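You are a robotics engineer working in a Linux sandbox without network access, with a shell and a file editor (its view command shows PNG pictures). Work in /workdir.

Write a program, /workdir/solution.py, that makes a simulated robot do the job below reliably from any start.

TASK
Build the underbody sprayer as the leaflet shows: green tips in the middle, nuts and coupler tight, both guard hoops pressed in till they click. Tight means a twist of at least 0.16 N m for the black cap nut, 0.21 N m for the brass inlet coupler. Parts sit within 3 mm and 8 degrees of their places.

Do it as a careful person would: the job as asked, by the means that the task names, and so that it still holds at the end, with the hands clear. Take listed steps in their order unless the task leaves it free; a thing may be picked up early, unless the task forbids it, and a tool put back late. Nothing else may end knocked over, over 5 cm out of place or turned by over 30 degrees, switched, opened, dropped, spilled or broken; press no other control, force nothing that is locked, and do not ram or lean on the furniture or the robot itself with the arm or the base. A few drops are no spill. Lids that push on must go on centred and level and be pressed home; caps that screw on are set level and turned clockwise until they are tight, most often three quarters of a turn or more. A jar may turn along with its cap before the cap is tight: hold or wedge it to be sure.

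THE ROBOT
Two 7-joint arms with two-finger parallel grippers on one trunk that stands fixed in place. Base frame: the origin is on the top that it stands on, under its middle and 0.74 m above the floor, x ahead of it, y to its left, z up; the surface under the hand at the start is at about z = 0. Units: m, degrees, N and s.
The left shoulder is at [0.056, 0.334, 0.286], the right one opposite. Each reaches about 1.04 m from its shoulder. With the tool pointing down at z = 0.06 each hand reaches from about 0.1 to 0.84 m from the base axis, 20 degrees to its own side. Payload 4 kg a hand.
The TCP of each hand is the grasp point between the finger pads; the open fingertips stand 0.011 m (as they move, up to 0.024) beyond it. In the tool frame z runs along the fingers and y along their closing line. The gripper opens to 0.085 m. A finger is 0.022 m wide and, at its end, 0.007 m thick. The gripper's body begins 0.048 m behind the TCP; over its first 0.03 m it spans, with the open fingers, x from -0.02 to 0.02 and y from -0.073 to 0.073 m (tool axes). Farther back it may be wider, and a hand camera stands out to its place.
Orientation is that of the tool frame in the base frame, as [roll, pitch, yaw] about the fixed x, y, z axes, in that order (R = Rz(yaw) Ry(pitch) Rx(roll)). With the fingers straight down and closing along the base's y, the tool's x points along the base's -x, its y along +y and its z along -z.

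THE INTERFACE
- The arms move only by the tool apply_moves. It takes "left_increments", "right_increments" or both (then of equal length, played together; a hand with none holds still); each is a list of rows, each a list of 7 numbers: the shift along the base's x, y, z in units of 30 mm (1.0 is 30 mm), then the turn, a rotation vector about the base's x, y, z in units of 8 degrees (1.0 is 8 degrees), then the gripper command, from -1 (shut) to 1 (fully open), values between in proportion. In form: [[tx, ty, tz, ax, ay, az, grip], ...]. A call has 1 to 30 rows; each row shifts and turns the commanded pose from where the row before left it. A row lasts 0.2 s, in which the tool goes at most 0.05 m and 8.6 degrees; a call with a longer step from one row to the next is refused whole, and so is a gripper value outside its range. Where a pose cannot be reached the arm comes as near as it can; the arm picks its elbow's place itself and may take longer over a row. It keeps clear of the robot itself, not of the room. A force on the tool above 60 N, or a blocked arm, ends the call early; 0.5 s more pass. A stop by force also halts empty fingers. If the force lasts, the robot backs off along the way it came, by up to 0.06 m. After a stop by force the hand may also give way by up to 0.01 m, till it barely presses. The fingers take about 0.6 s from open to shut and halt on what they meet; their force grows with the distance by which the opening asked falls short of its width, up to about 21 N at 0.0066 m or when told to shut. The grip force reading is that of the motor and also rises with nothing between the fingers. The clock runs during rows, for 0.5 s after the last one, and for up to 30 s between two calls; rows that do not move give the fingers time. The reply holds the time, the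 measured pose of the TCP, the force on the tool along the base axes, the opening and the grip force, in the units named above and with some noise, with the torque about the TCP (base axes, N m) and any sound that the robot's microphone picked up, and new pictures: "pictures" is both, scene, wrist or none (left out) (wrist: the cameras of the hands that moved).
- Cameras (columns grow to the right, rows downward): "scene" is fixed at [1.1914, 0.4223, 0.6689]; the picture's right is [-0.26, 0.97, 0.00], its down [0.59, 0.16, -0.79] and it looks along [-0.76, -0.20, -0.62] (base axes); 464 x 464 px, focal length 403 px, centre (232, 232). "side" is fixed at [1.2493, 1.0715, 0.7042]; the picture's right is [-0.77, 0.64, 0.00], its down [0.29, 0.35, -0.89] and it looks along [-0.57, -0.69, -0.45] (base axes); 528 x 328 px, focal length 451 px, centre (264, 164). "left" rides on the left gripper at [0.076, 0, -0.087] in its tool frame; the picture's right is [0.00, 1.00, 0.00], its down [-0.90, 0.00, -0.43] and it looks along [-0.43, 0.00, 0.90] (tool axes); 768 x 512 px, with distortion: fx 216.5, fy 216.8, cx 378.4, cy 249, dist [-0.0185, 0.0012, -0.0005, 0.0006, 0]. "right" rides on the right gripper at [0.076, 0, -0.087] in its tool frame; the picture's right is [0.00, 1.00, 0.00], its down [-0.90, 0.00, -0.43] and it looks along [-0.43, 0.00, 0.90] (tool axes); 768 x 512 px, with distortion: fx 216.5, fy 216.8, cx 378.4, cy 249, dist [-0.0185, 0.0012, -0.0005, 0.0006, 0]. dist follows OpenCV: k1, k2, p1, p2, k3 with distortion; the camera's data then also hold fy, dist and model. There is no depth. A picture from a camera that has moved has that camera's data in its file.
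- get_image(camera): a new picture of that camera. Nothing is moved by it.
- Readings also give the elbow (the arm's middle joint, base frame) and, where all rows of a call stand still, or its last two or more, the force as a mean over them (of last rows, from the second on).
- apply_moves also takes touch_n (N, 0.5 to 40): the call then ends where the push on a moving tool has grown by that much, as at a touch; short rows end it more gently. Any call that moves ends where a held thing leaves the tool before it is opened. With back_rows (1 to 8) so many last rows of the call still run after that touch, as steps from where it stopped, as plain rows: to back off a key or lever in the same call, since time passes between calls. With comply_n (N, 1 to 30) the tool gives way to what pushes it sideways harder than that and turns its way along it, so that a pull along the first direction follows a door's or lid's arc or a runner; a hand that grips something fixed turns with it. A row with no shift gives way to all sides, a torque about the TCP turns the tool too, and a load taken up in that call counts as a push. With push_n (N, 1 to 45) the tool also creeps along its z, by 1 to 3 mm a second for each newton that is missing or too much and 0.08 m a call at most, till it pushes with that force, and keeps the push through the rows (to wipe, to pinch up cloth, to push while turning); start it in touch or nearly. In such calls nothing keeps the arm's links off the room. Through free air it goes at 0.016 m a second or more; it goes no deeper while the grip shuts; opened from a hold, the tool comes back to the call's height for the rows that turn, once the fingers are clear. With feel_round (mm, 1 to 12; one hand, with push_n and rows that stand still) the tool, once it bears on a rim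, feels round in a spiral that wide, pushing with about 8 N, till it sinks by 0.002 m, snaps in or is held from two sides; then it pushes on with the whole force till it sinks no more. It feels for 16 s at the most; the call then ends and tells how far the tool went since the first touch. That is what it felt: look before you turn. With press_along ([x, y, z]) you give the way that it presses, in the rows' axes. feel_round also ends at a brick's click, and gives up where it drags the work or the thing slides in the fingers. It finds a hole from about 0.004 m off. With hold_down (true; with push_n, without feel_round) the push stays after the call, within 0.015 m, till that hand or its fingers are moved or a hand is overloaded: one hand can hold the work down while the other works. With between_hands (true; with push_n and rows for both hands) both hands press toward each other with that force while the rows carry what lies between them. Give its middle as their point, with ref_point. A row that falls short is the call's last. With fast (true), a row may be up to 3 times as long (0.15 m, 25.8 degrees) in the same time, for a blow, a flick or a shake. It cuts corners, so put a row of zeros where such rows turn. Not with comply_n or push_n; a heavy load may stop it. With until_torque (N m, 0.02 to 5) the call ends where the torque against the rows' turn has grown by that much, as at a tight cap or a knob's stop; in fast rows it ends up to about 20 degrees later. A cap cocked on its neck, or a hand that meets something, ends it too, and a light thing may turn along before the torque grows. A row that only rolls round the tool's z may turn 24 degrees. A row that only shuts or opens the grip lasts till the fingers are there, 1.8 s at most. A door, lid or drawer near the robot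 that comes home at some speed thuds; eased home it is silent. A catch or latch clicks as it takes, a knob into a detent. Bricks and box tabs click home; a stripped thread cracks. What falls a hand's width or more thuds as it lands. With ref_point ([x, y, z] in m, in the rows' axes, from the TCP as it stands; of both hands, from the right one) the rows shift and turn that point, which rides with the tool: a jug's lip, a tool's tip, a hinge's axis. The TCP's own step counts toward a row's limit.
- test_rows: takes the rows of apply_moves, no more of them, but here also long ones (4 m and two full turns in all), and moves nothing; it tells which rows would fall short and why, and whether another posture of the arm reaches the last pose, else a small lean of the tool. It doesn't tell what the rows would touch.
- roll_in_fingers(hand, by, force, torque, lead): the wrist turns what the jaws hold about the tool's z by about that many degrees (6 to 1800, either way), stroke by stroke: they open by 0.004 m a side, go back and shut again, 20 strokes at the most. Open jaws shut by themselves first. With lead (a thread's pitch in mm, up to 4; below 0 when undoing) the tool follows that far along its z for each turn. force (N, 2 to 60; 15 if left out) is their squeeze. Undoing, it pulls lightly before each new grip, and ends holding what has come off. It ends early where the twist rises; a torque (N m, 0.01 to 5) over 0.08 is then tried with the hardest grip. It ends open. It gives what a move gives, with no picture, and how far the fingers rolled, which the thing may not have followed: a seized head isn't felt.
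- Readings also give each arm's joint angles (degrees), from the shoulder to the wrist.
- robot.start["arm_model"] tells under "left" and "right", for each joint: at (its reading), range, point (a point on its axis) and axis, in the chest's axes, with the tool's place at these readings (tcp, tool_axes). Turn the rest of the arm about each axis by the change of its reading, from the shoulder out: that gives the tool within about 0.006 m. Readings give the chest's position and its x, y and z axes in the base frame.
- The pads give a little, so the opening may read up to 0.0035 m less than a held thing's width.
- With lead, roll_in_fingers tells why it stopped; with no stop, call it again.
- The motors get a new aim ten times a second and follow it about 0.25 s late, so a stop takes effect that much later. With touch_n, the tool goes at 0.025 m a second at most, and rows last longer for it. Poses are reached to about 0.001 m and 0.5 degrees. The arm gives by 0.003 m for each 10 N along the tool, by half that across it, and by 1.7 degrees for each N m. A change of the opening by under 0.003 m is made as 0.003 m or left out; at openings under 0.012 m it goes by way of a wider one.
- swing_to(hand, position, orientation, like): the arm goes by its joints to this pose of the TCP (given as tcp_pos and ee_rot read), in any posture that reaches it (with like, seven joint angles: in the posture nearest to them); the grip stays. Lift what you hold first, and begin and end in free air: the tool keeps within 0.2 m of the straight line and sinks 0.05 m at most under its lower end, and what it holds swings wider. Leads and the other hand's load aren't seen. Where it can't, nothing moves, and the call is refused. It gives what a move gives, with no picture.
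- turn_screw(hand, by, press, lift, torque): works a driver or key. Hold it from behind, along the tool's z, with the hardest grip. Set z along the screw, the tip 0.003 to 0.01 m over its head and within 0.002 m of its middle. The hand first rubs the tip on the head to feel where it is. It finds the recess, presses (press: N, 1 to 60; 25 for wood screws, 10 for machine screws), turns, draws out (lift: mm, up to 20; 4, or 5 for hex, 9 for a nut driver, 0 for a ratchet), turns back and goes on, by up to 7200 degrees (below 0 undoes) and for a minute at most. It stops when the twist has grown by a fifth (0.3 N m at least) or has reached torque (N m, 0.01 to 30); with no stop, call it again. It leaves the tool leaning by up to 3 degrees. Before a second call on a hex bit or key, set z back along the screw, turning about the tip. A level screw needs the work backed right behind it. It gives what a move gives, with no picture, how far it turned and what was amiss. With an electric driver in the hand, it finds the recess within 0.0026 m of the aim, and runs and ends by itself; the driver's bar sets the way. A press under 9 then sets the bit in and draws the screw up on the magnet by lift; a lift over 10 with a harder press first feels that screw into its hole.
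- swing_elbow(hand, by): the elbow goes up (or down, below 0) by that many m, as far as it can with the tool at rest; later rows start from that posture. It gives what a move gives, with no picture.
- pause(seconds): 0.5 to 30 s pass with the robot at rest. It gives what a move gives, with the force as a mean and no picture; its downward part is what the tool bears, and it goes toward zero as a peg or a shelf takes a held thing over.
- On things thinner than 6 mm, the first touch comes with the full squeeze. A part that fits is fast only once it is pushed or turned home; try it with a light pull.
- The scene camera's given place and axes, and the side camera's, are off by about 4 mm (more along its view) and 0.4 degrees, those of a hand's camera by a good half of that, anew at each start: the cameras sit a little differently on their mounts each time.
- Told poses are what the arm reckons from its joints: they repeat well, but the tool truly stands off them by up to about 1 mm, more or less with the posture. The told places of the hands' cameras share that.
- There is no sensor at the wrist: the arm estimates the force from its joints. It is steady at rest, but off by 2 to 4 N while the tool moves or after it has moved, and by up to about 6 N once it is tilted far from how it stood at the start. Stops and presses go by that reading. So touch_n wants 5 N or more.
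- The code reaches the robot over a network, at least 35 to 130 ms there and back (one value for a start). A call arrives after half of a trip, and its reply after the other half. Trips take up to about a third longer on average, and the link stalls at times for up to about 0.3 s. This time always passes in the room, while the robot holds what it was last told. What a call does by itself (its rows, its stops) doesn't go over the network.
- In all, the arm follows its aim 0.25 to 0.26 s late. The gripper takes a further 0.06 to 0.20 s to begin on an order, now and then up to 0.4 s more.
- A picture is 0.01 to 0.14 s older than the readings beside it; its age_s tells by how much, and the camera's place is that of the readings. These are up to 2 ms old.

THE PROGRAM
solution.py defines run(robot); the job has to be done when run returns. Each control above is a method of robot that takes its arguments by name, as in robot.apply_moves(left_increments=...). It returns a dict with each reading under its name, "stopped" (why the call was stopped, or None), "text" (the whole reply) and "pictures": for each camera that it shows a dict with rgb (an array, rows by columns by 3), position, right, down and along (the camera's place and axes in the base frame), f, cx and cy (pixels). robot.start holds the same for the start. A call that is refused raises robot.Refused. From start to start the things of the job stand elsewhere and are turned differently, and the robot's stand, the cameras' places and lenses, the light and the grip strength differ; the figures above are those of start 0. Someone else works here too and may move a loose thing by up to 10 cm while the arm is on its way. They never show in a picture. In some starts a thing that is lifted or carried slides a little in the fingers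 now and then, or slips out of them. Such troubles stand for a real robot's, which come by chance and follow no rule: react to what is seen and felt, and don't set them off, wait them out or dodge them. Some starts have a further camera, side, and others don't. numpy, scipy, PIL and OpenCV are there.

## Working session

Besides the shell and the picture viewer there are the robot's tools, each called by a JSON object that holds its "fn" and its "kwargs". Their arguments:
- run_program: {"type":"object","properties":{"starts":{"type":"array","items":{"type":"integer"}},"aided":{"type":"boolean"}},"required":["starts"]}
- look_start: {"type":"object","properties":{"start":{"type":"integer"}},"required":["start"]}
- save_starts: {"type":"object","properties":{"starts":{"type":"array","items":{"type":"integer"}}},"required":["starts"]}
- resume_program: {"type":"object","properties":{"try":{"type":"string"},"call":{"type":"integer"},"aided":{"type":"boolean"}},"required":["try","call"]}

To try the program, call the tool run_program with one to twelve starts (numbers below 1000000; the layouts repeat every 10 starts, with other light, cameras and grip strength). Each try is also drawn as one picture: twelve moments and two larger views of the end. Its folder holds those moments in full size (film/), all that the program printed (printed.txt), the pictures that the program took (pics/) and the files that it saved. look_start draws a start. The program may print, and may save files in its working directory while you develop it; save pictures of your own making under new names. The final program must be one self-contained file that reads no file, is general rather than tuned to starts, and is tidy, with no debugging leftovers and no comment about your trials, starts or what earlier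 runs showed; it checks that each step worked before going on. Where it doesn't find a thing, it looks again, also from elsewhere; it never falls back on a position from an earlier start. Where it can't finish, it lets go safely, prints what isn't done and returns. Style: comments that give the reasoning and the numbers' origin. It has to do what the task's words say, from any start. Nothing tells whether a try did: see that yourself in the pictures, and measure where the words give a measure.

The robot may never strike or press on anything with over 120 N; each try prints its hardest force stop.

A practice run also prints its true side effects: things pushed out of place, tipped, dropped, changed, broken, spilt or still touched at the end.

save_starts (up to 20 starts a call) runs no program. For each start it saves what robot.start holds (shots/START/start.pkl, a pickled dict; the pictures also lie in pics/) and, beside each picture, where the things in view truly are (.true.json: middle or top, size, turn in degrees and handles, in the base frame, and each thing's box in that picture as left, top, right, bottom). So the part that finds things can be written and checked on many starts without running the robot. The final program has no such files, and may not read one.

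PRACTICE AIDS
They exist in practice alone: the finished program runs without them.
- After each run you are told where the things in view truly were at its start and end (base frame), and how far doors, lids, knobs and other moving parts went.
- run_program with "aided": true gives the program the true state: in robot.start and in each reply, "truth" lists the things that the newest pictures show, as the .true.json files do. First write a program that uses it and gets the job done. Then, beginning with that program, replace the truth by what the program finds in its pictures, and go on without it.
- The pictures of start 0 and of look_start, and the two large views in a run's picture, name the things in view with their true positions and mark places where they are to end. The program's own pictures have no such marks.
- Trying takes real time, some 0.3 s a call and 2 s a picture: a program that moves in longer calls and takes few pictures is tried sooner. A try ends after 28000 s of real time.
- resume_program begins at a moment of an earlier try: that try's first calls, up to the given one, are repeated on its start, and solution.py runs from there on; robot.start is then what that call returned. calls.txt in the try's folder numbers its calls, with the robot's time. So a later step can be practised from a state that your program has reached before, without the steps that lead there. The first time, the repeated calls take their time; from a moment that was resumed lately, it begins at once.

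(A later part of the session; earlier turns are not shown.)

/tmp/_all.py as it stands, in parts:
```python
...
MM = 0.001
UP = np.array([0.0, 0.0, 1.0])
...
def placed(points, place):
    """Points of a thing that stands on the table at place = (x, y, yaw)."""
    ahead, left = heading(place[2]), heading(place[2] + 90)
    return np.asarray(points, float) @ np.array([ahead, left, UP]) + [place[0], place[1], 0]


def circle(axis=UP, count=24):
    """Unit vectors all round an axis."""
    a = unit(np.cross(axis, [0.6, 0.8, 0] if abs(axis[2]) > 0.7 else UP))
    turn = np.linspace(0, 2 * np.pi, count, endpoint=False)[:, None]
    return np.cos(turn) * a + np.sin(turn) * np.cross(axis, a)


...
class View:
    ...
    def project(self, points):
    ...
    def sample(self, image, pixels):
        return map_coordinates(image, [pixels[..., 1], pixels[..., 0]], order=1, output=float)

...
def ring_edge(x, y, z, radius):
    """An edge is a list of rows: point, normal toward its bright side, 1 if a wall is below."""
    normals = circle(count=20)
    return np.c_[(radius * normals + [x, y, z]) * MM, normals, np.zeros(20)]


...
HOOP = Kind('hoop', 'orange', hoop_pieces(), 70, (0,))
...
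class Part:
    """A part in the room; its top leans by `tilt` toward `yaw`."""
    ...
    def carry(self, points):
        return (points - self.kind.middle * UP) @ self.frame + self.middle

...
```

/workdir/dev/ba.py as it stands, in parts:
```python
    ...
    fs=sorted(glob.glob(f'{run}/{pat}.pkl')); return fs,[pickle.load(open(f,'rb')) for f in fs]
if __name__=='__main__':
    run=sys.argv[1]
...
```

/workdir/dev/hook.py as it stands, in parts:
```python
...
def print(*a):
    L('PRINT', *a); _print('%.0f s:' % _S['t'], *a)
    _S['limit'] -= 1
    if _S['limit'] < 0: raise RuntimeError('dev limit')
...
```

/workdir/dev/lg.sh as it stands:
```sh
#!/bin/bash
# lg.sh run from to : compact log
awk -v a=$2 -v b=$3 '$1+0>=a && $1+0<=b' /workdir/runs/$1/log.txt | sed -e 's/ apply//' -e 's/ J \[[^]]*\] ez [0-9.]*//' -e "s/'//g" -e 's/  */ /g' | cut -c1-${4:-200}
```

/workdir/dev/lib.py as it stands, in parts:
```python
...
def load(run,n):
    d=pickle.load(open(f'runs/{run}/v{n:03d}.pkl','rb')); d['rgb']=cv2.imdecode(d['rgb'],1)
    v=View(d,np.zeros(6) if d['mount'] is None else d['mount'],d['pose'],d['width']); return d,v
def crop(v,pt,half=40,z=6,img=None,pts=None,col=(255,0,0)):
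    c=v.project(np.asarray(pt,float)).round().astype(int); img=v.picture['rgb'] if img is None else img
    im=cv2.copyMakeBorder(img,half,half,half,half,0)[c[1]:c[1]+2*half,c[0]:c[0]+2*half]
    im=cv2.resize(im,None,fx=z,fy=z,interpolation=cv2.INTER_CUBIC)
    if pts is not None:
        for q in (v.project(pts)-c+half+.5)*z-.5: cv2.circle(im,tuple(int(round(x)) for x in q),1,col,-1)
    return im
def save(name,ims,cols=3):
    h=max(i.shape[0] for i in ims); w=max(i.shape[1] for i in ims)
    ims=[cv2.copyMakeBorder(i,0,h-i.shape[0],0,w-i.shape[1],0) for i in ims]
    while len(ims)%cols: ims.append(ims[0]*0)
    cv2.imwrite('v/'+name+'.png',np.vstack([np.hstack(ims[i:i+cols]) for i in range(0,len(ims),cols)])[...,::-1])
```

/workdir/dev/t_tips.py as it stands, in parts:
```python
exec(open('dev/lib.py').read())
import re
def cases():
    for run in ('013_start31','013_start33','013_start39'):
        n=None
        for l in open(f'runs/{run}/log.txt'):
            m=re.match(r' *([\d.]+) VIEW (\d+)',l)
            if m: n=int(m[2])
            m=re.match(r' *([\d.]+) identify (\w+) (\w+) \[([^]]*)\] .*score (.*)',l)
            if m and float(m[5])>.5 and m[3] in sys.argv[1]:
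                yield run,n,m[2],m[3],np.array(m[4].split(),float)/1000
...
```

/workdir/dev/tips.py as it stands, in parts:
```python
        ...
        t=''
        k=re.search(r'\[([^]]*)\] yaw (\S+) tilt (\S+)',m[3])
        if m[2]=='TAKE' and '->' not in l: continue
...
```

View /workdir/v/a.png

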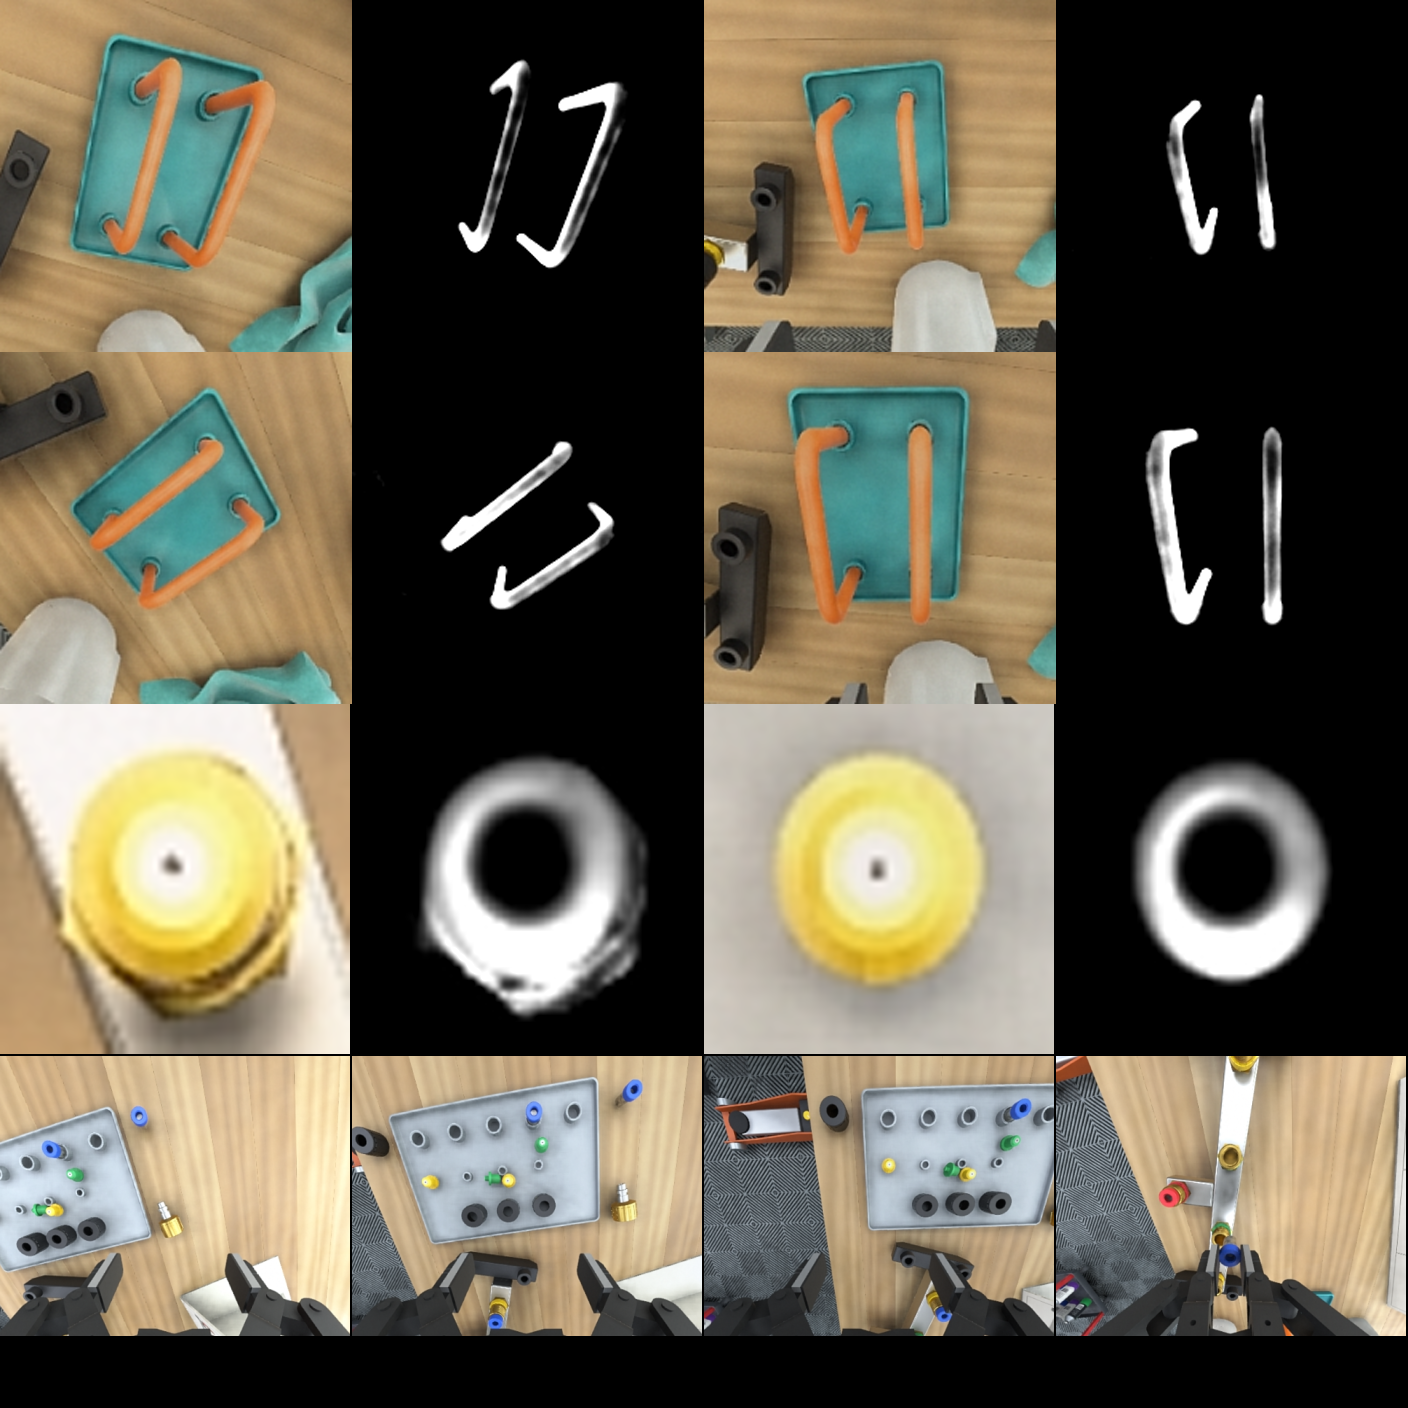

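```bash
cd /workdir && cat > /tmp/t.py <<'E'
exec(open('dev/lib.py').read())
import re
runs=sorted(r[5:] for r in glob.glob('runs/01[35]_*'))
def takes(run,name):
    out=[];want=None
    for l in open(f'runs/{run}/log.txt'):
        m=re.match(r' *([\d.]+) TAKE '+name+r' \[([^]]*)\] yaw (\S+) tilt (\S+)',l)
        if m: want=(np.array(m[2].split(),float)/1000,float(m[3]),float(m[4]))
        m=re.match(r' *([\d.]+) VIEW (\d+)',l)
        if m and want: out.append((int(m[2]),*want)); want=None
    return out
if __name__=='__main__':
  im=np.full((700,1400,3),255,np.uint8)
  def put(u,v,col,ox=0):
    x=((u+.3)*500).astype(int)+ox; y=((-v+.2)*400).astype(int); k=(x>=ox)&(x<ox+700)&(y>=0)&(y<700); im[y[k],x[k]]=col
  for run in runs:
    print(run,[l.split('leaflet')[1].split('mount')[0] for l in open(f'runs/{run}/log.txt') if 'SURVEY' in l][:1])
    for n,p,yaw,tilt in takes(run,'orange hoop')[:2]:
        d,v=load(run,n); part=Part(HOOP,p,yaw)
        pts=part.carry(np.array([(x,y,93) for x in np.arange(-2.5,2.6,.5) for y in np.arange(-30,30,.5)])*MM); px=v.project(pts)
        put(v.sample(v.u,px),v.sample(v.v,px),(255,0,0))
        px=v.project(np.array([(x,y,0) for x in np.arange(.05,.25,.002) for y in np.arange(0.02,.08,.002)])); px=px[v.sample(v.free,px)>.9]
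        put(v.sample(v.u,px),v.sample(v.v,px),(0,0,255))
    for n,p,yaw,tilt in takes(run,'yellow tip')[:2]:
        if tilt: continue
        d,v=load(run,n)
        for r,z,col in ((4,11,(255,0,0)),(7.5,-2.5,(0,160,0)),(14,-11,(0,0,255))):
            px=v.project(p+(r*circle(count=100)+z*UP)*MM); put(v.sample(v.u,px),v.sample(v.v,px),col,700)
  for ox in 0,700:
    for t in np.arange(-.2,1.6,.2): cv2.line(im,(ox,int((t+.2)*400)),(ox+20,int((t+.2)*400)),(0,0,0)); cv2.putText(im,'%.1f'%-t,(ox+22,int((t+.2)*400)+5),0,.45,(0,0,0))
    for t in np.arange(-.2,1.1,.1): cv2.line(im,(ox+int((t+.3)*500),690),(ox+int((t+.3)*500),700),(0,0,0)); cv2.putText(im,'%.1f'%t,(ox+int((t+.3)*500)-12,685),0,.4,(0,0,0))
  cv2.imwrite('v/a.png',im[...,::-1])
E
python3 /tmp/t.py; sed -n '1,11p' /tmp/t.py > dev/takes.py
```

```text
013_start31 [' [   0.313   -0.013 -176.   ] ']
013_start33 [' [  0.322  -0.061 174.   ] ']
013_start37 []
013_start39 [' [  0.421  -0.076 166.   ] ']
015_start40 [' [   0.358   -0.07  -180.   ] ']
015_start41 [' [   0.313   -0.013 -176.   ] ']
015_start42 [' [  0.406  -0.076 164.   ] ']
015_start43 [' [  0.322  -0.064 174.   ] ']
015_start44 [' [   0.349   -0.022 -166.   ] ']
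015_start45 [' [  0.298   0.011 172.   ] ']
015_start46 [' [   0.316   -0.034 -178.   ] ']
015_start47 [' [   0.268   -0.064 -176.   ] ']
015_start48 [' [   0.283   -0.025 -168.   ] ']
015_start49 [' [  0.421  -0.079 166.   ] ']
```

View /workdir/v/a.png

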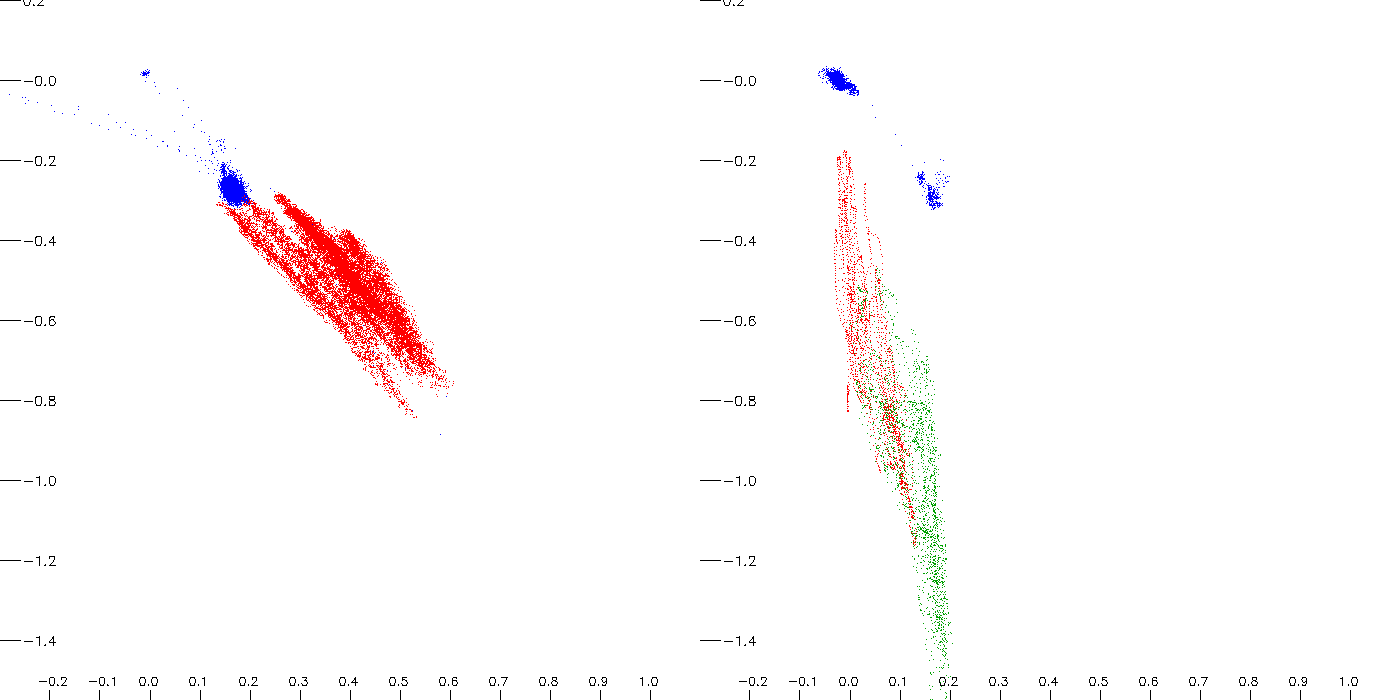

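```bash
cd /workdir && python3 - <<'E'
exec(open('dev/lib.py').read())
import re
ims=[]
for run in sorted(r[5:] for r in glob.glob('runs/015_*')):
    n=None; out=[]
    for l in open(f'runs/{run}/log.txt'):
        m=re.match(r' *([\d.]+) VIEW (\d+)',l)
        if m: n=int(m[2])
        m=re.match(r' *([\d.]+) edges 20 \[([^]]*)\] share (.*)',l)
        if m:
            p=np.array(m[2].split(),float); out.append(m[3])
            if float(m[3])<.66:
                d,v=load(run,n); ims.append(crop(v,np.r_[p[:2],.078],half=24,z=6,pts=placed(ring_edge(0,0,78,8.45)[:,:3],p)))
        m=re.match(r' *([\d.]+) LOCATE \w+ strainer.*model (\S+ \S+)',l)
        if m: out.append('(%s)'%m[2])
        m=re.match(r' *([\d.]+) INSERTED (\w+) above rest (\S+)',l)
        if m: out.append(m[3]+('' if m[2]=='True' else 'FAIL')+'|')
    print(run[-2:],' '.join(out))
save('a',ims[:15],5)
E
echo; dev/lg.sh 015_start40 305 345 150 | grep -v "VIEW\|edges\|best\|tip\|coupler" | sed 's/STOP stopped in row/STOP/; s/(left hand).*//' | head -14; echo; dev/lg.sh 015_start43 186 304 170 | grep  "TAKE\|identify\|PRINT\|touch\| 1 p" | sed 's/STOP stopped in row/STOP/; s/(left hand).*//' | cut -c1-140
```

```text
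40 0.80 (-0.1 -0.6) 0.0| 0.70 (-0.1 -0.0) -0.5| 0.60 (0.3 0.3) 0.1| 0.70 (1.3 0.3) 0.3| 0.70 (-0.4 0.8) 0.4| -1.3| -1.6| -1.1| -0.0| 0.2| 1.7| 0.9| 2.0| -0.1|
41 1.00 (0.1 0.4) 0.3| 0.90 (0.1 0.2) 0.5| 0.90 (-0.2 0.3) -0.0| 0.90 (0.2 0.5) -0.5| 0.90 (-0.2 0.5) -0.4| -0.8|
42 0.85 (-0.4 0.6) -0.5| 0.95 (-0.9 0.4) 0.3| 0.85 (-0.4 0.0) -0.2| 1.00 (-0.4 0.2) -0.5| 0.95 (0.0 0.7) -0.9| -1.6| -1.6| -1.5| -1.3| -2.6| 0.2| 0.3| 0.1| 0.0| -0.7| -0.7|
43 0.65 (-0.1 0.2) 1.4| 0.70 (0.1 0.1) 1.3| 0.95 (0.0 0.1) 1.6| 0.65 (0.2 -0.4) 1.3| 0.80 (0.7 0.2) -0.4| -0.9| -2.2| -1.5| -1.3| 0.2| 1.9| 2.2| 1.9| 0.0| 0.4| -0.7|
44 0.55 (-0.2 -0.6) -0.3| 0.70 (-0.3 -0.3) -0.7| 0.80 (-0.1 0.2) -0.2| 1.00 (-0.1 0.8) -0.4| 1.00 (-0.4 0.3) -0.3| -1.8| -2.1| -1.5| -0.5| 0.2| 0.2| 2.2| 2.4| -0.1| -0.4| -0.6|
45 0.75 (0.1 -0.1) -0.5| 0.60 (-0.3 -0.2) -0.3| 0.60 (-0.3 -0.7) 0.5| 1.00 (0.1 0.4) 0.3| 0.80 (-0.2 0.1) 0.9| -1.2| -1.5| -1.5| -0.8| 0.4| 2.0| 1.5| 0.1| 0.2| -0.6| -1.2|
46 1.00 (-0.3 -0.0) -0.1| 1.00 (-0.4 -0.1) -0.0| 0.95 (-0.4 0.2) 0.3| 0.95 (-0.3 0.0) -0.3| 0.95 (-0.7 0.3) -0.8| -0.5| -1.2| -1.2| -0.5| 0.6| 0.2| 0.3| 0.4| -0.1| -1.1| -0.6|
47 0.80 (0.4 0.0) 0.2| 0.80 (0.5 0.7) 0.2| 0.95 (0.6 1.1) 0.4| 0.80 (0.1 0.7) 0.5| 0.75 (0.2 0.9) -0.5| -0.6| 0.8| -1.4| 1.0| 0.3| -0.1| 0.1| 0.3| -0.1| -0.7| -0.7|
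48 0.40 (2.1 0.8) 9.3| 0.65 (0.2 -0.9) 5.7| 0.25 0.65 (0.3 -1.2) 0.4|
49 0.85 (-0.2 0.3) 0.4| 1.00 (-0.1 0.3) -0.4| 0.85 (-0.2 0.0) -0.1| 0.90 (-0.1 0.3) 0.6| 1.00 (-0.0 0.2) -0.0| -1.1| -1.5| -1.1| -0.4| 0.1| 0.4| 0.2| 2.2| 0.3| -0.7| -1.2|

 305.6 #169 5 {touch_n: 8} p [339.5 223.8 127.0 -19.8 6.9 0.0] F [1.3, -0.2, 2.0] Mz 0.12 w 12.8 
 308.6 #170 10 {touch_n: 6} p [339.9 224.3 116.6 -19.8 6.9 0.0] F [0.5, -0.8, 1.8] Mz 0.08 w 12.8 STOP 10 
 308.6 INSERTED True above rest -0.0 nudge 0.3 0.0
 309.8 #171 1 p [339.9 224.3 116.5 -19.8 6.9 0.0] F [0.9, -0.9, 1.1] Mz 0.07 w 21.1 
 311.4 #172 5 p [338.7 224.1 162.0 -19.8 7.0 0.0] F [0.2, -0.6, -0.2] Mz 0.12 w 21.1 
 312.8 #173 3 p [271.4 247.9 159.7 -20.2 0.1 -0.3] F [1.0, -0.3, 0.9] Mz 0.25 w 21.1 
 312.8 TAKE black nut [664.5 117.1 16.5] yaw 0 tilt 0 score 0.95 pose [664.5 117.1 35.9 -20.0 0.0 0.0] open 42.0 cost 0.0 for (-132, -12)
 316.9 #175 11 p [593.1 143.3 89.0 -20.2 -0.0 0.1] F [-0.1, -0.8, 0.1] Mz 0.07 w 42.2 
 316.9 REPLAN black nut [664.5 117.4 16.5] yaw 0 tilt 0 score 0.95 pose [664.5 117.4 35.9 -20.0 0.0 0.0] open 42.0 cost 0.0
 318.6 #177 3 p [664.1 116.5 80.9 -20.2 -0.0 0.0] F [-0.1, -1.0, 1.6] Mz 0.09 w 42.2 
 318.6 identify black nut [664.4 117.6 16.5] yaw 0 tilt 0 score 0.88
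 319.8 #179 1 p [664.7 117.7 80.9 -20.2 -0.0 0.0] F [0.2, -1.3, 1.2] Mz 0.16 w 42.2 
 322.3 #180 11 {touch_n: 8} p [665.2 117.3 48.6 -20.1 0.4 0.3] F [0.2, -1.0, 0.8] Mz 0.18 w 42.2 STOP 10 
 322.3 PRINT Trying again: the fingers met something beside the black nut.

 186.5 #100 24 {touch_n: 6} p [276.8 126.8 102.8 -69.8 14.0 0.0] F [-0.2, -0.8, 0.5] Mz 0.07 w 18.7 STOP 24 
 188.0 #101 1 p [277.3 126.9 102.8 -69.8 14.0 0.0] F [-0.1, -0.9, 0.6] Mz -0.08 w 26.9 
 191.4 TAKE green tip [722.6 214.3 15.0] yaw 0 tilt 0 score 0.79 pose [722.6 214.3 38.8 -10.0 0.0 0.0] open 22.5 cost 0.1 for (-46, -12)
 197.5 identify green tip [722.6 214.7 15.0] yaw 0 tilt 0 score 0.85
 199.4 #109 1 p [722.5 214.8 83.7 -10.2 -0.1 0.0] F [0.8, -0.8, -1.0] Mz -0.1 w 22.6 
 202.1 #110 11 {touch_n: 8} p [722.4 214.5 37.5 -10.2 -0.1 0.0] F [-0.2, -1.1, -0.2] Mz 0.08 w 22.6 
 203.1 #111 1 p [722.8 214.5 39.1 -10.2 -0.1 0.0] F [0.8, -0.8, 1.9] Mz -0.05 w 16.8 
 203.1 PRINT Trying again: the fingers missed the green tip.
 204.5 #112 1 p [723.0 214.5 38.1 -10.2 -0.1 0.0] F [0.1, -1.9, -0.6] Mz 0.13 w 25.0 
 222.5 TAKE green tip [724.0 214.8 15.0] yaw 0 tilt 0 score 0.81 pose [724.0 214.8 38.8 -10.0 0.0 0.0] open 22.5 cost 0.1 for (-46, -12)
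 235.7 identify green tip [723.2 214.7 15.0] yaw 0 tilt 0 score 0.85
 237.0 #130 1 p [724.0 214.7 83.9 -9.7 -0.0 0.0] F [0.7, 0.0, -0.9] Mz -0.07 w 22.2 
 239.8 #131 11 {touch_n: 8} p [723.8 214.3 38.2 -10.2 -0.1 0.0] F [1.8, -0.8, 1.7] Mz 0.01 w 22.2 
 240.7 #132 1 p [724.9 214.5 40.7 -10.2 0.1 0.1] F [1.3, 0.0, 1.9] Mz 0.0 w 12.9 
 248.1 #137 4 {touch_n: 8} p [458.4 131.1 127.4 -29.8 0.2 0.2] F [0.2, -1.0, -1.4] Mz 0.03 w 12.9 
 250.9 #138 10 {touch_n: 6} p [457.8 130.7 116.3 -29.9 0.3 0.3] F [-1.3, -1.3, 1.2] Mz 0.04 w 12.9 STOP 10 
 252.4 #139 1 p [457.8 130.7 116.2 -29.9 0.3 0.3] F [-1.2, -1.4, 0.9] Mz 0.05 w 20.7 
 255.2 TAKE yellow tip [725.1 161.8 15.0] yaw 0 tilt 0 score 0.77 pose [725.1 161.8 38.8 -10.0 0.0 0.0] open 22.5 cost 0.2 for (-132, -12)
 260.7 identify yellow tip [724.5 162.5 15.0] yaw 0 tilt 0 score 0.82
 262.5 #147 1 p [725.6 162.0 84.4 -10.1 0.1 -0.1] F [-1.8, -1.5, -0.4] Mz 0.06 w 22.6 
 265.3 #148 11 {touch_n: 8} p [724.4 162.6 37.9 -10.1 0.1 -0.1] F [1.2, -0.3, 1.6] Mz 0.14 w 22.6 
 266.2 #149 1 p [724.8 162.7 39.3 -10.1 0.2 -0.1] F [2.7, 1.7, 2.5] Mz 0.13 w 16.4 
 266.2 PRINT Trying again: the fingers missed the yellow tip.
 267.2 #150 1 p [724.8 162.5 38.0 -10.1 0.1 -0.1] F [2.2, 0.6, 0.6] Mz 0.13 w 25.4 
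 285.5 TAKE yellow tip [725.5 162.9 15.0] yaw 0 tilt 0 score 0.82 pose [725.5 162.9 38.8 -10.0 0.0 0.0] open 22.5 cost 0.1 for (-132, -12)
 297.5 identify yellow tip [724.8 162.6 15.0] yaw 0 tilt 0 score 0.86
 299.0 #168 1 p [725.5 162.3 83.7 -9.9 0.1 0.0] F [-0.4, 0.7, 0.7] Mz 0.12 w 22.2 
 301.7 #169 11 {touch_n: 8} p [725.3 162.5 37.9 -9.9 0.1 0.0] F [0.8, 0.6, -2.3] Mz 0.02 w 22.2 
 302.7 #170 1 p [725.5 162.6 38.9 -9.9 0.2 0.0] F [1.2, 0.4, 1.0] Mz 0.02 w 17.2 
 302.7 PRINT Trying again: the fingers missed the yellow tip.
 303.6 #171 1 p [725.4 162.6 37.7 -9.9 0.1 0.0] F [0.3, 0.4, -1.9] Mz 0.03 w 26.1 
```

View /workdir/v/a.png

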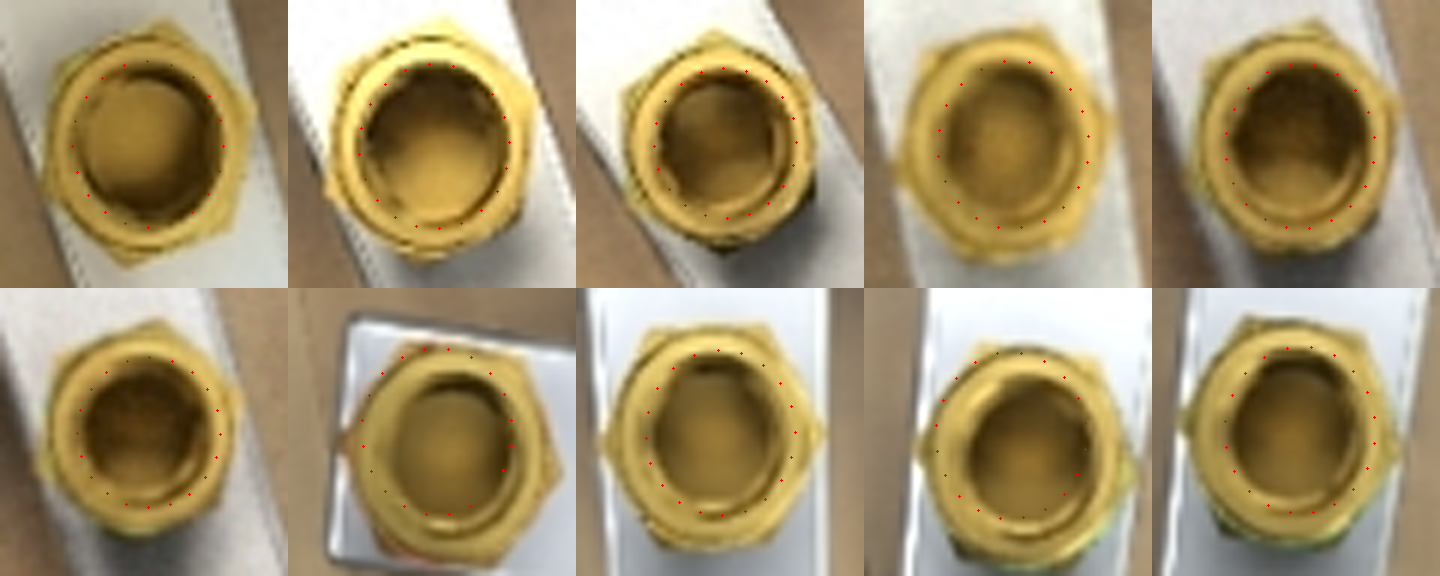

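```bash
cd /workdir && wc -l src/* && cat src/0_head.py src/1_arm.py src/2_view.py
```

```text
   66 src/0_head.py
  161 src/1_arm.py
  123 src/2_view.py
  157 src/3_fixtures.py
  243 src/4_parts.py
  200 src/5_bench.py
  206 src/6_plan.py
   66 src/7_caps.py
  380 src/8_job.py
 1602 total
"""Builds the underbody sprayer: strainers, tips, nuts and coupler, guard hoops.

The left arm does all of it and sees through its hand camera. Every part is looked at from
straight above just before it is taken, every seat just before and after it is filled.
Lengths are in metres and angles in degrees; tables of sizes are in millimetres.
"""
from dataclasses import dataclass, replace
from functools import lru_cache
from itertools import product

import cv2
import numpy as np
from scipy.ndimage import center_of_mass, map_coordinates
from scipy.optimize import least_squares
from scipy.spatial.transform import Rotation

MM = 0.001
UP = np.array([0.0, 0.0, 1.0])


class Trouble(Exception):
    """A step did not work; the message says how."""


def wrap(angle):
    return (angle + 180) % 360 - 180


def heading(yaw):
    return np.array([np.cos(np.radians(yaw)), np.sin(np.radians(yaw)), 0.0])


def azimuth(vector):
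    return np.degrees(np.arctan2(vector[1], vector[0]))


def unit(vector):
    return vector / np.linalg.norm(vector)


def apart(a, b):
    """Distance as seen from above."""
    return np.hypot(a[0] - b[0], a[1] - b[1])


def ramp(value, zero, one):
    return np.clip((value - zero) / (one - zero), 0, 1)


def placed(points, place):
    """Points of a thing that stands on the table at place = (x, y, yaw)."""
    ahead, left = heading(place[2]), heading(place[2] + 90)
    return np.asarray(points, float) @ np.array([ahead, left, UP]) + [place[0], place[1], 0]


def circle(axis=UP, count=24):
    """Unit vectors all round an axis."""
    a = unit(np.cross(axis, [0.6, 0.8, 0] if abs(axis[2]) > 0.7 else UP))
    turn = np.linspace(0, 2 * np.pi, count, endpoint=False)[:, None]
    return np.cos(turn) * a + np.sin(turn) * np.cross(axis, a)


def rot(yaw, tilt=0.0, roll=0.0):
    """Tool axes. Yaw points to the camera's side; with tilt > 0 the fingers lean that way."""
    return Rotation.from_euler('xyz', [180 + roll, -tilt, yaw], degrees=True).as_matrix()



# ---------------------------------------------------------------- the arm
# A pose is (x, y, z, yaw, tilt, roll) of the TCP; see rot().

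SHOULDER = np.array([0.062, 0.335, 0.286])     # this and the links' lengths: from the arm's model
UPPER_ARM, FOREARM, HAND = 0.421, 0.314, 0.3095
NEAREST, FARTHEST = 0.26, 0.715                # shoulder to wrist, short of the elbow's stops
CAMERA = np.array([0.076, 0.0, -0.087])
OPEN = 0.085


def make_pose(position, axes):
    roll, pitch, yaw = Rotation.from_matrix(axes).as_euler('xyz', degrees=True)
    return np.r_[position, yaw, -pitch, wrap(roll - 180)]


def raised(pose, by):
    return pose + np.r_[by * UP, 0, 0, 0]


def bearing(point):
    return azimuth(point[:3] - SHOULDER)


def wrist_and_elbow(pose):
    """The two joints' places, with the elbow as high as it goes."""
    wrist = pose[:3] - HAND * rot(*pose[3:])[:, 2]
    span, way = np.linalg.norm(wrist - SHOULDER), unit(wrist - SHOULDER)
    along = (UPPER_ARM ** 2 - FOREARM ** 2 + span ** 2) / (2 * span)
    out = np.sqrt(max(UPPER_ARM ** 2 - along ** 2, 0))
    return wrist, SHOULDER + along * way + out * unit(UP - way * way[2])


def reachable(pose):
    """Keeps some 10 degrees from the stops of the wrist's bend, and 50 from those of its roll."""
    wrist, elbow = wrist_and_elbow(pose)
    bend = np.degrees(np.arccos(np.clip(unit(wrist - elbow) @ rot(*pose[3:])[:, 2], -1, 1)))
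    return (NEAREST <= np.linalg.norm(wrist - SHOULDER) <= FARTHEST and 12 < bend < 108
            and apart(wrist, SHOULDER) > 0.11
            and abs(pose[3] - bearing(wrist)) <= 122 and abs(pose[3]) < 172)


def within_reach(pose):
    """The pose, drawn in if it is too far and raised if it is too near the shoulder."""
    pose = pose.copy()
    span = wrist_and_elbow(pose)[0] - SHOULDER
    level = np.hypot(span[0], span[1])
    if np.linalg.norm(span) > FARTHEST + 0.01:
        pose[:2] -= span[:2] * (1 - np.sqrt((FARTHEST + 0.01) ** 2 - span[2] ** 2) / level)
    elif np.linalg.norm(span) < NEAREST:
        pose[2] += np.sqrt(NEAREST ** 2 - level ** 2) - span[2]
    return pose


def finger_reach(opening):
    """How far the fingertips stand beyond the TCP; they swing on links of 57 mm."""
    return 0.024 - 0.057 * (1 - np.sqrt(1 - ((opening / 2 - 0.005) / 0.057) ** 2))


@lru_cache
def hand_balls(opening, width):
    """The hand as balls (x, y, z, radius) in the tool's frame, while it shuts down to `width`."""
    half, tip = opening / 2 / MM, finger_reach(width) / MM
    balls = [(x, side * y, tip - back, 0) for side in (-1, 1) for back in (0, 6, 14, 24)
             for y in np.linspace(width / 2 / MM, half + 7 + back / 6, 4)
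             for x in (-11, -5.5, 0, 5.5, 11)]
    balls += [(0, side * (half + y), z, radius) for side in (-1, 1)
              for y, z, radius in ((6, -10, 12), (12, -26, 15), (14, -44, 17), (10, -66, 22))]
    balls += [(0, y, -72, 26) for y in (-20, 0, 20)]
    balls += [(0, 0, z, 46) for z in range(-110, -320, -40)]
    balls += [(76, y, -97, 27) for y in (-8, 8)] + [(62, y, -165, 30) for y in (-25, 25)]
    return np.array(balls) * MM


class Arm:
    """The left arm."""

    def __init__(self, robot):
        self.robot, self.reply, self.opening = robot, robot.start, OPEN
        self.aim = self.pose   # rows add to the commanded pose, so that is kept track of
        self.clicked = False

    @property
    def pose(self):
        roll, pitch, yaw = self.reply['left_ee_rot']
        return np.r_[self.reply['left_tcp_pos'], yaw, -pitch, wrap(roll - 180)]

    @property
    def width(self):
        return self.reply['left_grip_width']

    @property
    def twist(self):
        return self.reply['left_moment'][2]

    @property
    def wound_up(self):
        """Turns of the hand creep into shoulder and forearm, until one of them meets its stop."""
        joints = np.abs(self.reply['left_joint angles'])
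        return joints[0] > 110 or joints[2] > 40 or joints[4] > 60

    def get_ready(self):
        """Lifts both hands over the leaflet, parks the right one and takes a roomy posture."""
        rows = {f'{hand}_increments': [[0, 0, (0.4 - self.reply[f'{hand}_tcp_pos'][2]) / 0.18,
                                        0, 0, 0, 1]] * 6 for hand in ('left', 'right')}
        self.robot.apply_moves(**rows)
        self.robot.swing_to(hand='right', position=[0.32, -0.234, 0.396],
                            orientation=[180, 0, 155], like=[20, -5, 0, 95, 0, 90, 135])
        self.unwind()

    def unwind(self):
        """Elbow up, camera outward, and every joint far from its stops."""
        self.reply = self.robot.swing_to(hand='left', position=[0.35, 0.22, 0.33],
                                         orientation=[180, 0, 0], like=[20, 2, 0, 102, 0, 76, -20])
        self.aim = self.pose

    def follow(self, poses, **options):
        """Goes through the poses, one to a row; returns why that was stopped, or None."""
        rows = []
        for a, b in zip([self.aim, *poses], poses):
            turn = Rotation.from_matrix(rot(*b[3:]) @ rot(*a[3:]).T).as_rotvec(degrees=True)
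            rows.append(np.r_[(b - a)[:3] / 0.03, turn / 8, 2 * self.opening / OPEN - 1].tolist())
        for first in range(0, len(rows), 30):
            self.reply = self.robot.apply_moves(left_increments=rows[first:first + 30], **options)
            self.clicked |= any(line.startswith('heard') and ('snap' in line or 'click' in line)
                                for line in self.reply['text'].splitlines())
            if self.reply['stopped']:
                break
        self.aim = self.pose if self.reply['stopped'] or 'push_n' in options else poses[-1]
        return self.reply['stopped']

    def move(self, *goals, step=0.045, rest=0, **options):
        """Goes straight from pose to pose, with a still row at each corner."""
        poses = []
        for start, goal in zip((self.aim, *goals), goals):
            count = max(np.linalg.norm((goal - start)[:3]) / step,
                        np.linalg.norm((goal - start)[3:]) / 7.5)
            poses += [*np.linspace(start, goal, int(count) + 2)[1:], goal]
        return self.follow(poses[:-1] + [goals[-1]] * rest, **options)

    def go(self, *goals, **options):
        """A move through free air, which has to arrive."""
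        stopped = self.move(*goals, **options)
        error = self.pose - goals[-1]
        if stopped or np.linalg.norm(error[:3]) > 0.008 or np.linalg.norm(error[3:]) > 4:
            self.aim = self.pose
            raise Trouble(f'a move ended early ({stopped or "out of reach"})')
        self.aim = self.aim + error / 3   # evens out what a stop left unknown, but not the scatter

    def grip(self, opening):
        self.opening = opening
        return self.follow([self.aim])

    def take_hold(self, kind, width):
        self.grip(0)
        if not -0.0035 < self.width - width < 0.003:   # the pads give a little
            raise Trouble(f'the fingers missed the {kind.name}')

    def picture(self):
        return self.robot.get_image(camera='left')['pictures']['left']

# ---------------------------------------------------------------- pictures

WOOD = np.array([0.16, -0.28])   # log(red/green), log(blue/green) of the top under neutral light


class View:
    """One picture of the hand camera, with its geometry and its colour masks."""

    def __init__(self, picture, mount, pose, opening):
        self.picture, self.masks = picture, {}
        axes = np.array([picture['right'], picture['down'], picture['along']]).T
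        self.told_axes = Rotation.from_matrix(axes).as_matrix()
        self.aim(mount)

        # The gripper hides the foot of the picture, all but the gap between its fingers.
        self.free = np.pad(np.ones(np.subtract(picture['rgb'].shape[:2], 6), np.uint8), 3)
        self.free[352:, 150:610] = 0
        half, tip = opening / 2, finger_reach(opening) + MM
        for side in -1, 1:
            finger = [(x, side * (half + y), tip - back) for x, y, back
                      in product((-0.0115, 0.0115), (-0.0005, 0.009), (0, 0.04))]
            pixels = self.project(pose[:3] + np.array(finger) @ rot(*pose[3:]).T)
            links = [(380 + side * x, row) for x, row in ((215, 335), (390, 440), (390, 512), (90, 512))]
            self.hide(np.vstack([pixels, links]))

        # The wooden top fills much of every picture, so it sets white balance and exposure.
        rgb = cv2.GaussianBlur(picture['rgb'].astype(np.float32), (0, 0), 0.6)
        red, green, blue = cv2.split(rgb + 8)
        u, v = np.log(red / green), np.log(blue / green)
        wood = (abs(u - 0.25) < 0.19) & (abs(v + 0.45) < 0.27) & (green > 80) & (red < 255)
        if wood.sum() < 3000:
            wood = np.ones_like(wood)
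        self.u = u - np.median(u[wood]) + WOOD[0]
        self.v = v - np.median(v[wood]) + WOOD[1]
        self.light = (red + green + blue) / (3 * np.median(green[wood]))
        self.glare = picture['rgb'][..., 0] > 236

    def hide(self, pixels):
        corners = np.clip(pixels, -1e4, 1e4).round().astype(np.int32)
        cv2.fillConvexPoly(self.free, cv2.convexHull(corners), 0)

    def aim(self, mount, shift=np.zeros(3)):
        """Corrects the told place by the mount's error (mm and mrad, in the camera's axes)."""
        self.axes = self.told_axes @ Rotation.from_rotvec(mount[3:] / 1000).as_matrix()
        self.eye = self.picture['position'] + self.told_axes @ mount[:3] * MM + shift

    def project(self, points):
        lens = self.picture
        k1, k2, p1, p2, k3 = lens['dist']
        local = (points - self.eye) @ self.axes
        depth = np.maximum(local[..., 2], 0.001)
        x, y = local[..., 0] / depth, local[..., 1] / depth
        r2 = np.minimum(x * x + y * y, 6)
        bend = 1 + r2 * (k1 + r2 * (k2 + r2 * k3))
        column = x * bend + 2 * p1 * x * y + p2 * (r2 + 2 * x * x)
        row = y * bend + 2 * p2 * x * y + p1 * (r2 + 2 * y * y)
        return np.stack([lens['f'] * column + lens['cx'], lens['fy'] * row + lens['cy']], -1)

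    def sample(self, image, pixels):
        return map_coordinates(image, [pixels[..., 1], pixels[..., 0]], order=1, output=float)

    def sees(self, points):
        return self.sample(self.free, self.project(points)) > 0.99

    def mask(self, colour):
        """How far each pixel has the colour, 0 to 1; each ramp lies between it and the wood."""
        if colour not in self.masks:
            u, v, light = self.u, self.v, self.light
            grey = lambda: ramp(np.hypot(u, v), 0.24, 0.12)
            rules = {
                'blue': lambda: ramp(v, 0.08, 0.36),
                'red': lambda: ramp(u + 0.8 * v, 0.15, 0.55),
                'green': lambda: ramp(np.minimum(-u, -2 * v), 0.08, 0.45),
                'yellow': lambda: ramp(-v - 1.2 * u, 0.25, 0.65) * ramp(u, -0.25, -0.1),
                'brass': lambda: ramp(-v - 1.2 * u, 0.14, 0.3) * ramp(u, -0.25, -0.1),
                'orange': self.orangeness,
                'black': self.blackness,
                'grey': lambda: grey() * ramp(light, 0.4, 0.6),
                'wood': lambda: (ramp(np.hypot(u - WOOD[0], (v - WOOD[1]) * 0.7), 0.13, 0.09)
                                 * ramp(light, 0.4, 0.55)),
                'light': lambda: light,
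            }
            self.masks[colour] = rules[colour]().astype(np.float32)
        return self.masks[colour]

    def orangeness(self):
        """In bright light a hoop's top washes out, so warm glare beside orange counts too."""
        orange = ramp(self.u, 0.22, 0.42) * ramp(-self.v, 0.2, 0.35) * ramp(self.light, 0.35, 0.5)
        beside = cv2.dilate(orange, np.ones((17, 17))) > 0.25
        return np.maximum(orange, self.glare * beside * ramp(self.u, 0.08, 0.16))

    def blackness(self):
        """A nut's top shines half as bright as the tray round it, but unlike wood has no hue."""
        around = cv2.morphologyEx(self.light, cv2.MORPH_CLOSE, np.ones((101, 101), np.uint8))
        light = self.light / np.clip(around, 0.75, 1.3)
        return np.maximum(ramp(light, 0.75, 0.6) * ramp(np.hypot(self.u, self.v), 0.24, 0.14),
                          ramp(light, 0.45, 0.3))


# Maps of the table have square cells and cover what the arm can reach.
CELL = 0.003
MAP_X, MAP_Y = np.arange(-0.2, 1.0, CELL), np.arange(-0.4, 0.6, CELL)
MAP = np.stack(np.meshgrid(MAP_X, MAP_Y, indexing='ij'), -1)


def read_map(level, points):
    cells = [(points[..., 0] - MAP_X[0]) / CELL, (points[..., 1] - MAP_Y[0]) / CELL]
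    return map_coordinates(level, np.reshape(cells, (2, -1)), order=1,
                           output=float).reshape(points.shape[:-1])


def level_map(views, colour, height):
    """The views' masks laid on one level: only things at that height coincide in all of them."""
    points = np.dstack([MAP, np.full(MAP.shape[:2], height)])
    total, weights = 0, 1e-6
    for view in views:
        pixels = view.project(points).astype(np.float32)
        weight = (cv2.remap(view.free, pixels, None, cv2.INTER_NEAREST)
                  / ((points - view.eye) ** 2).sum(-1) ** 2)   # near views count more
        total = total + weight * cv2.remap(view.mask(colour), pixels, None, cv2.INTER_LINEAR)
        weights = weights + weight
    return (total / weights).astype(np.float32)
```

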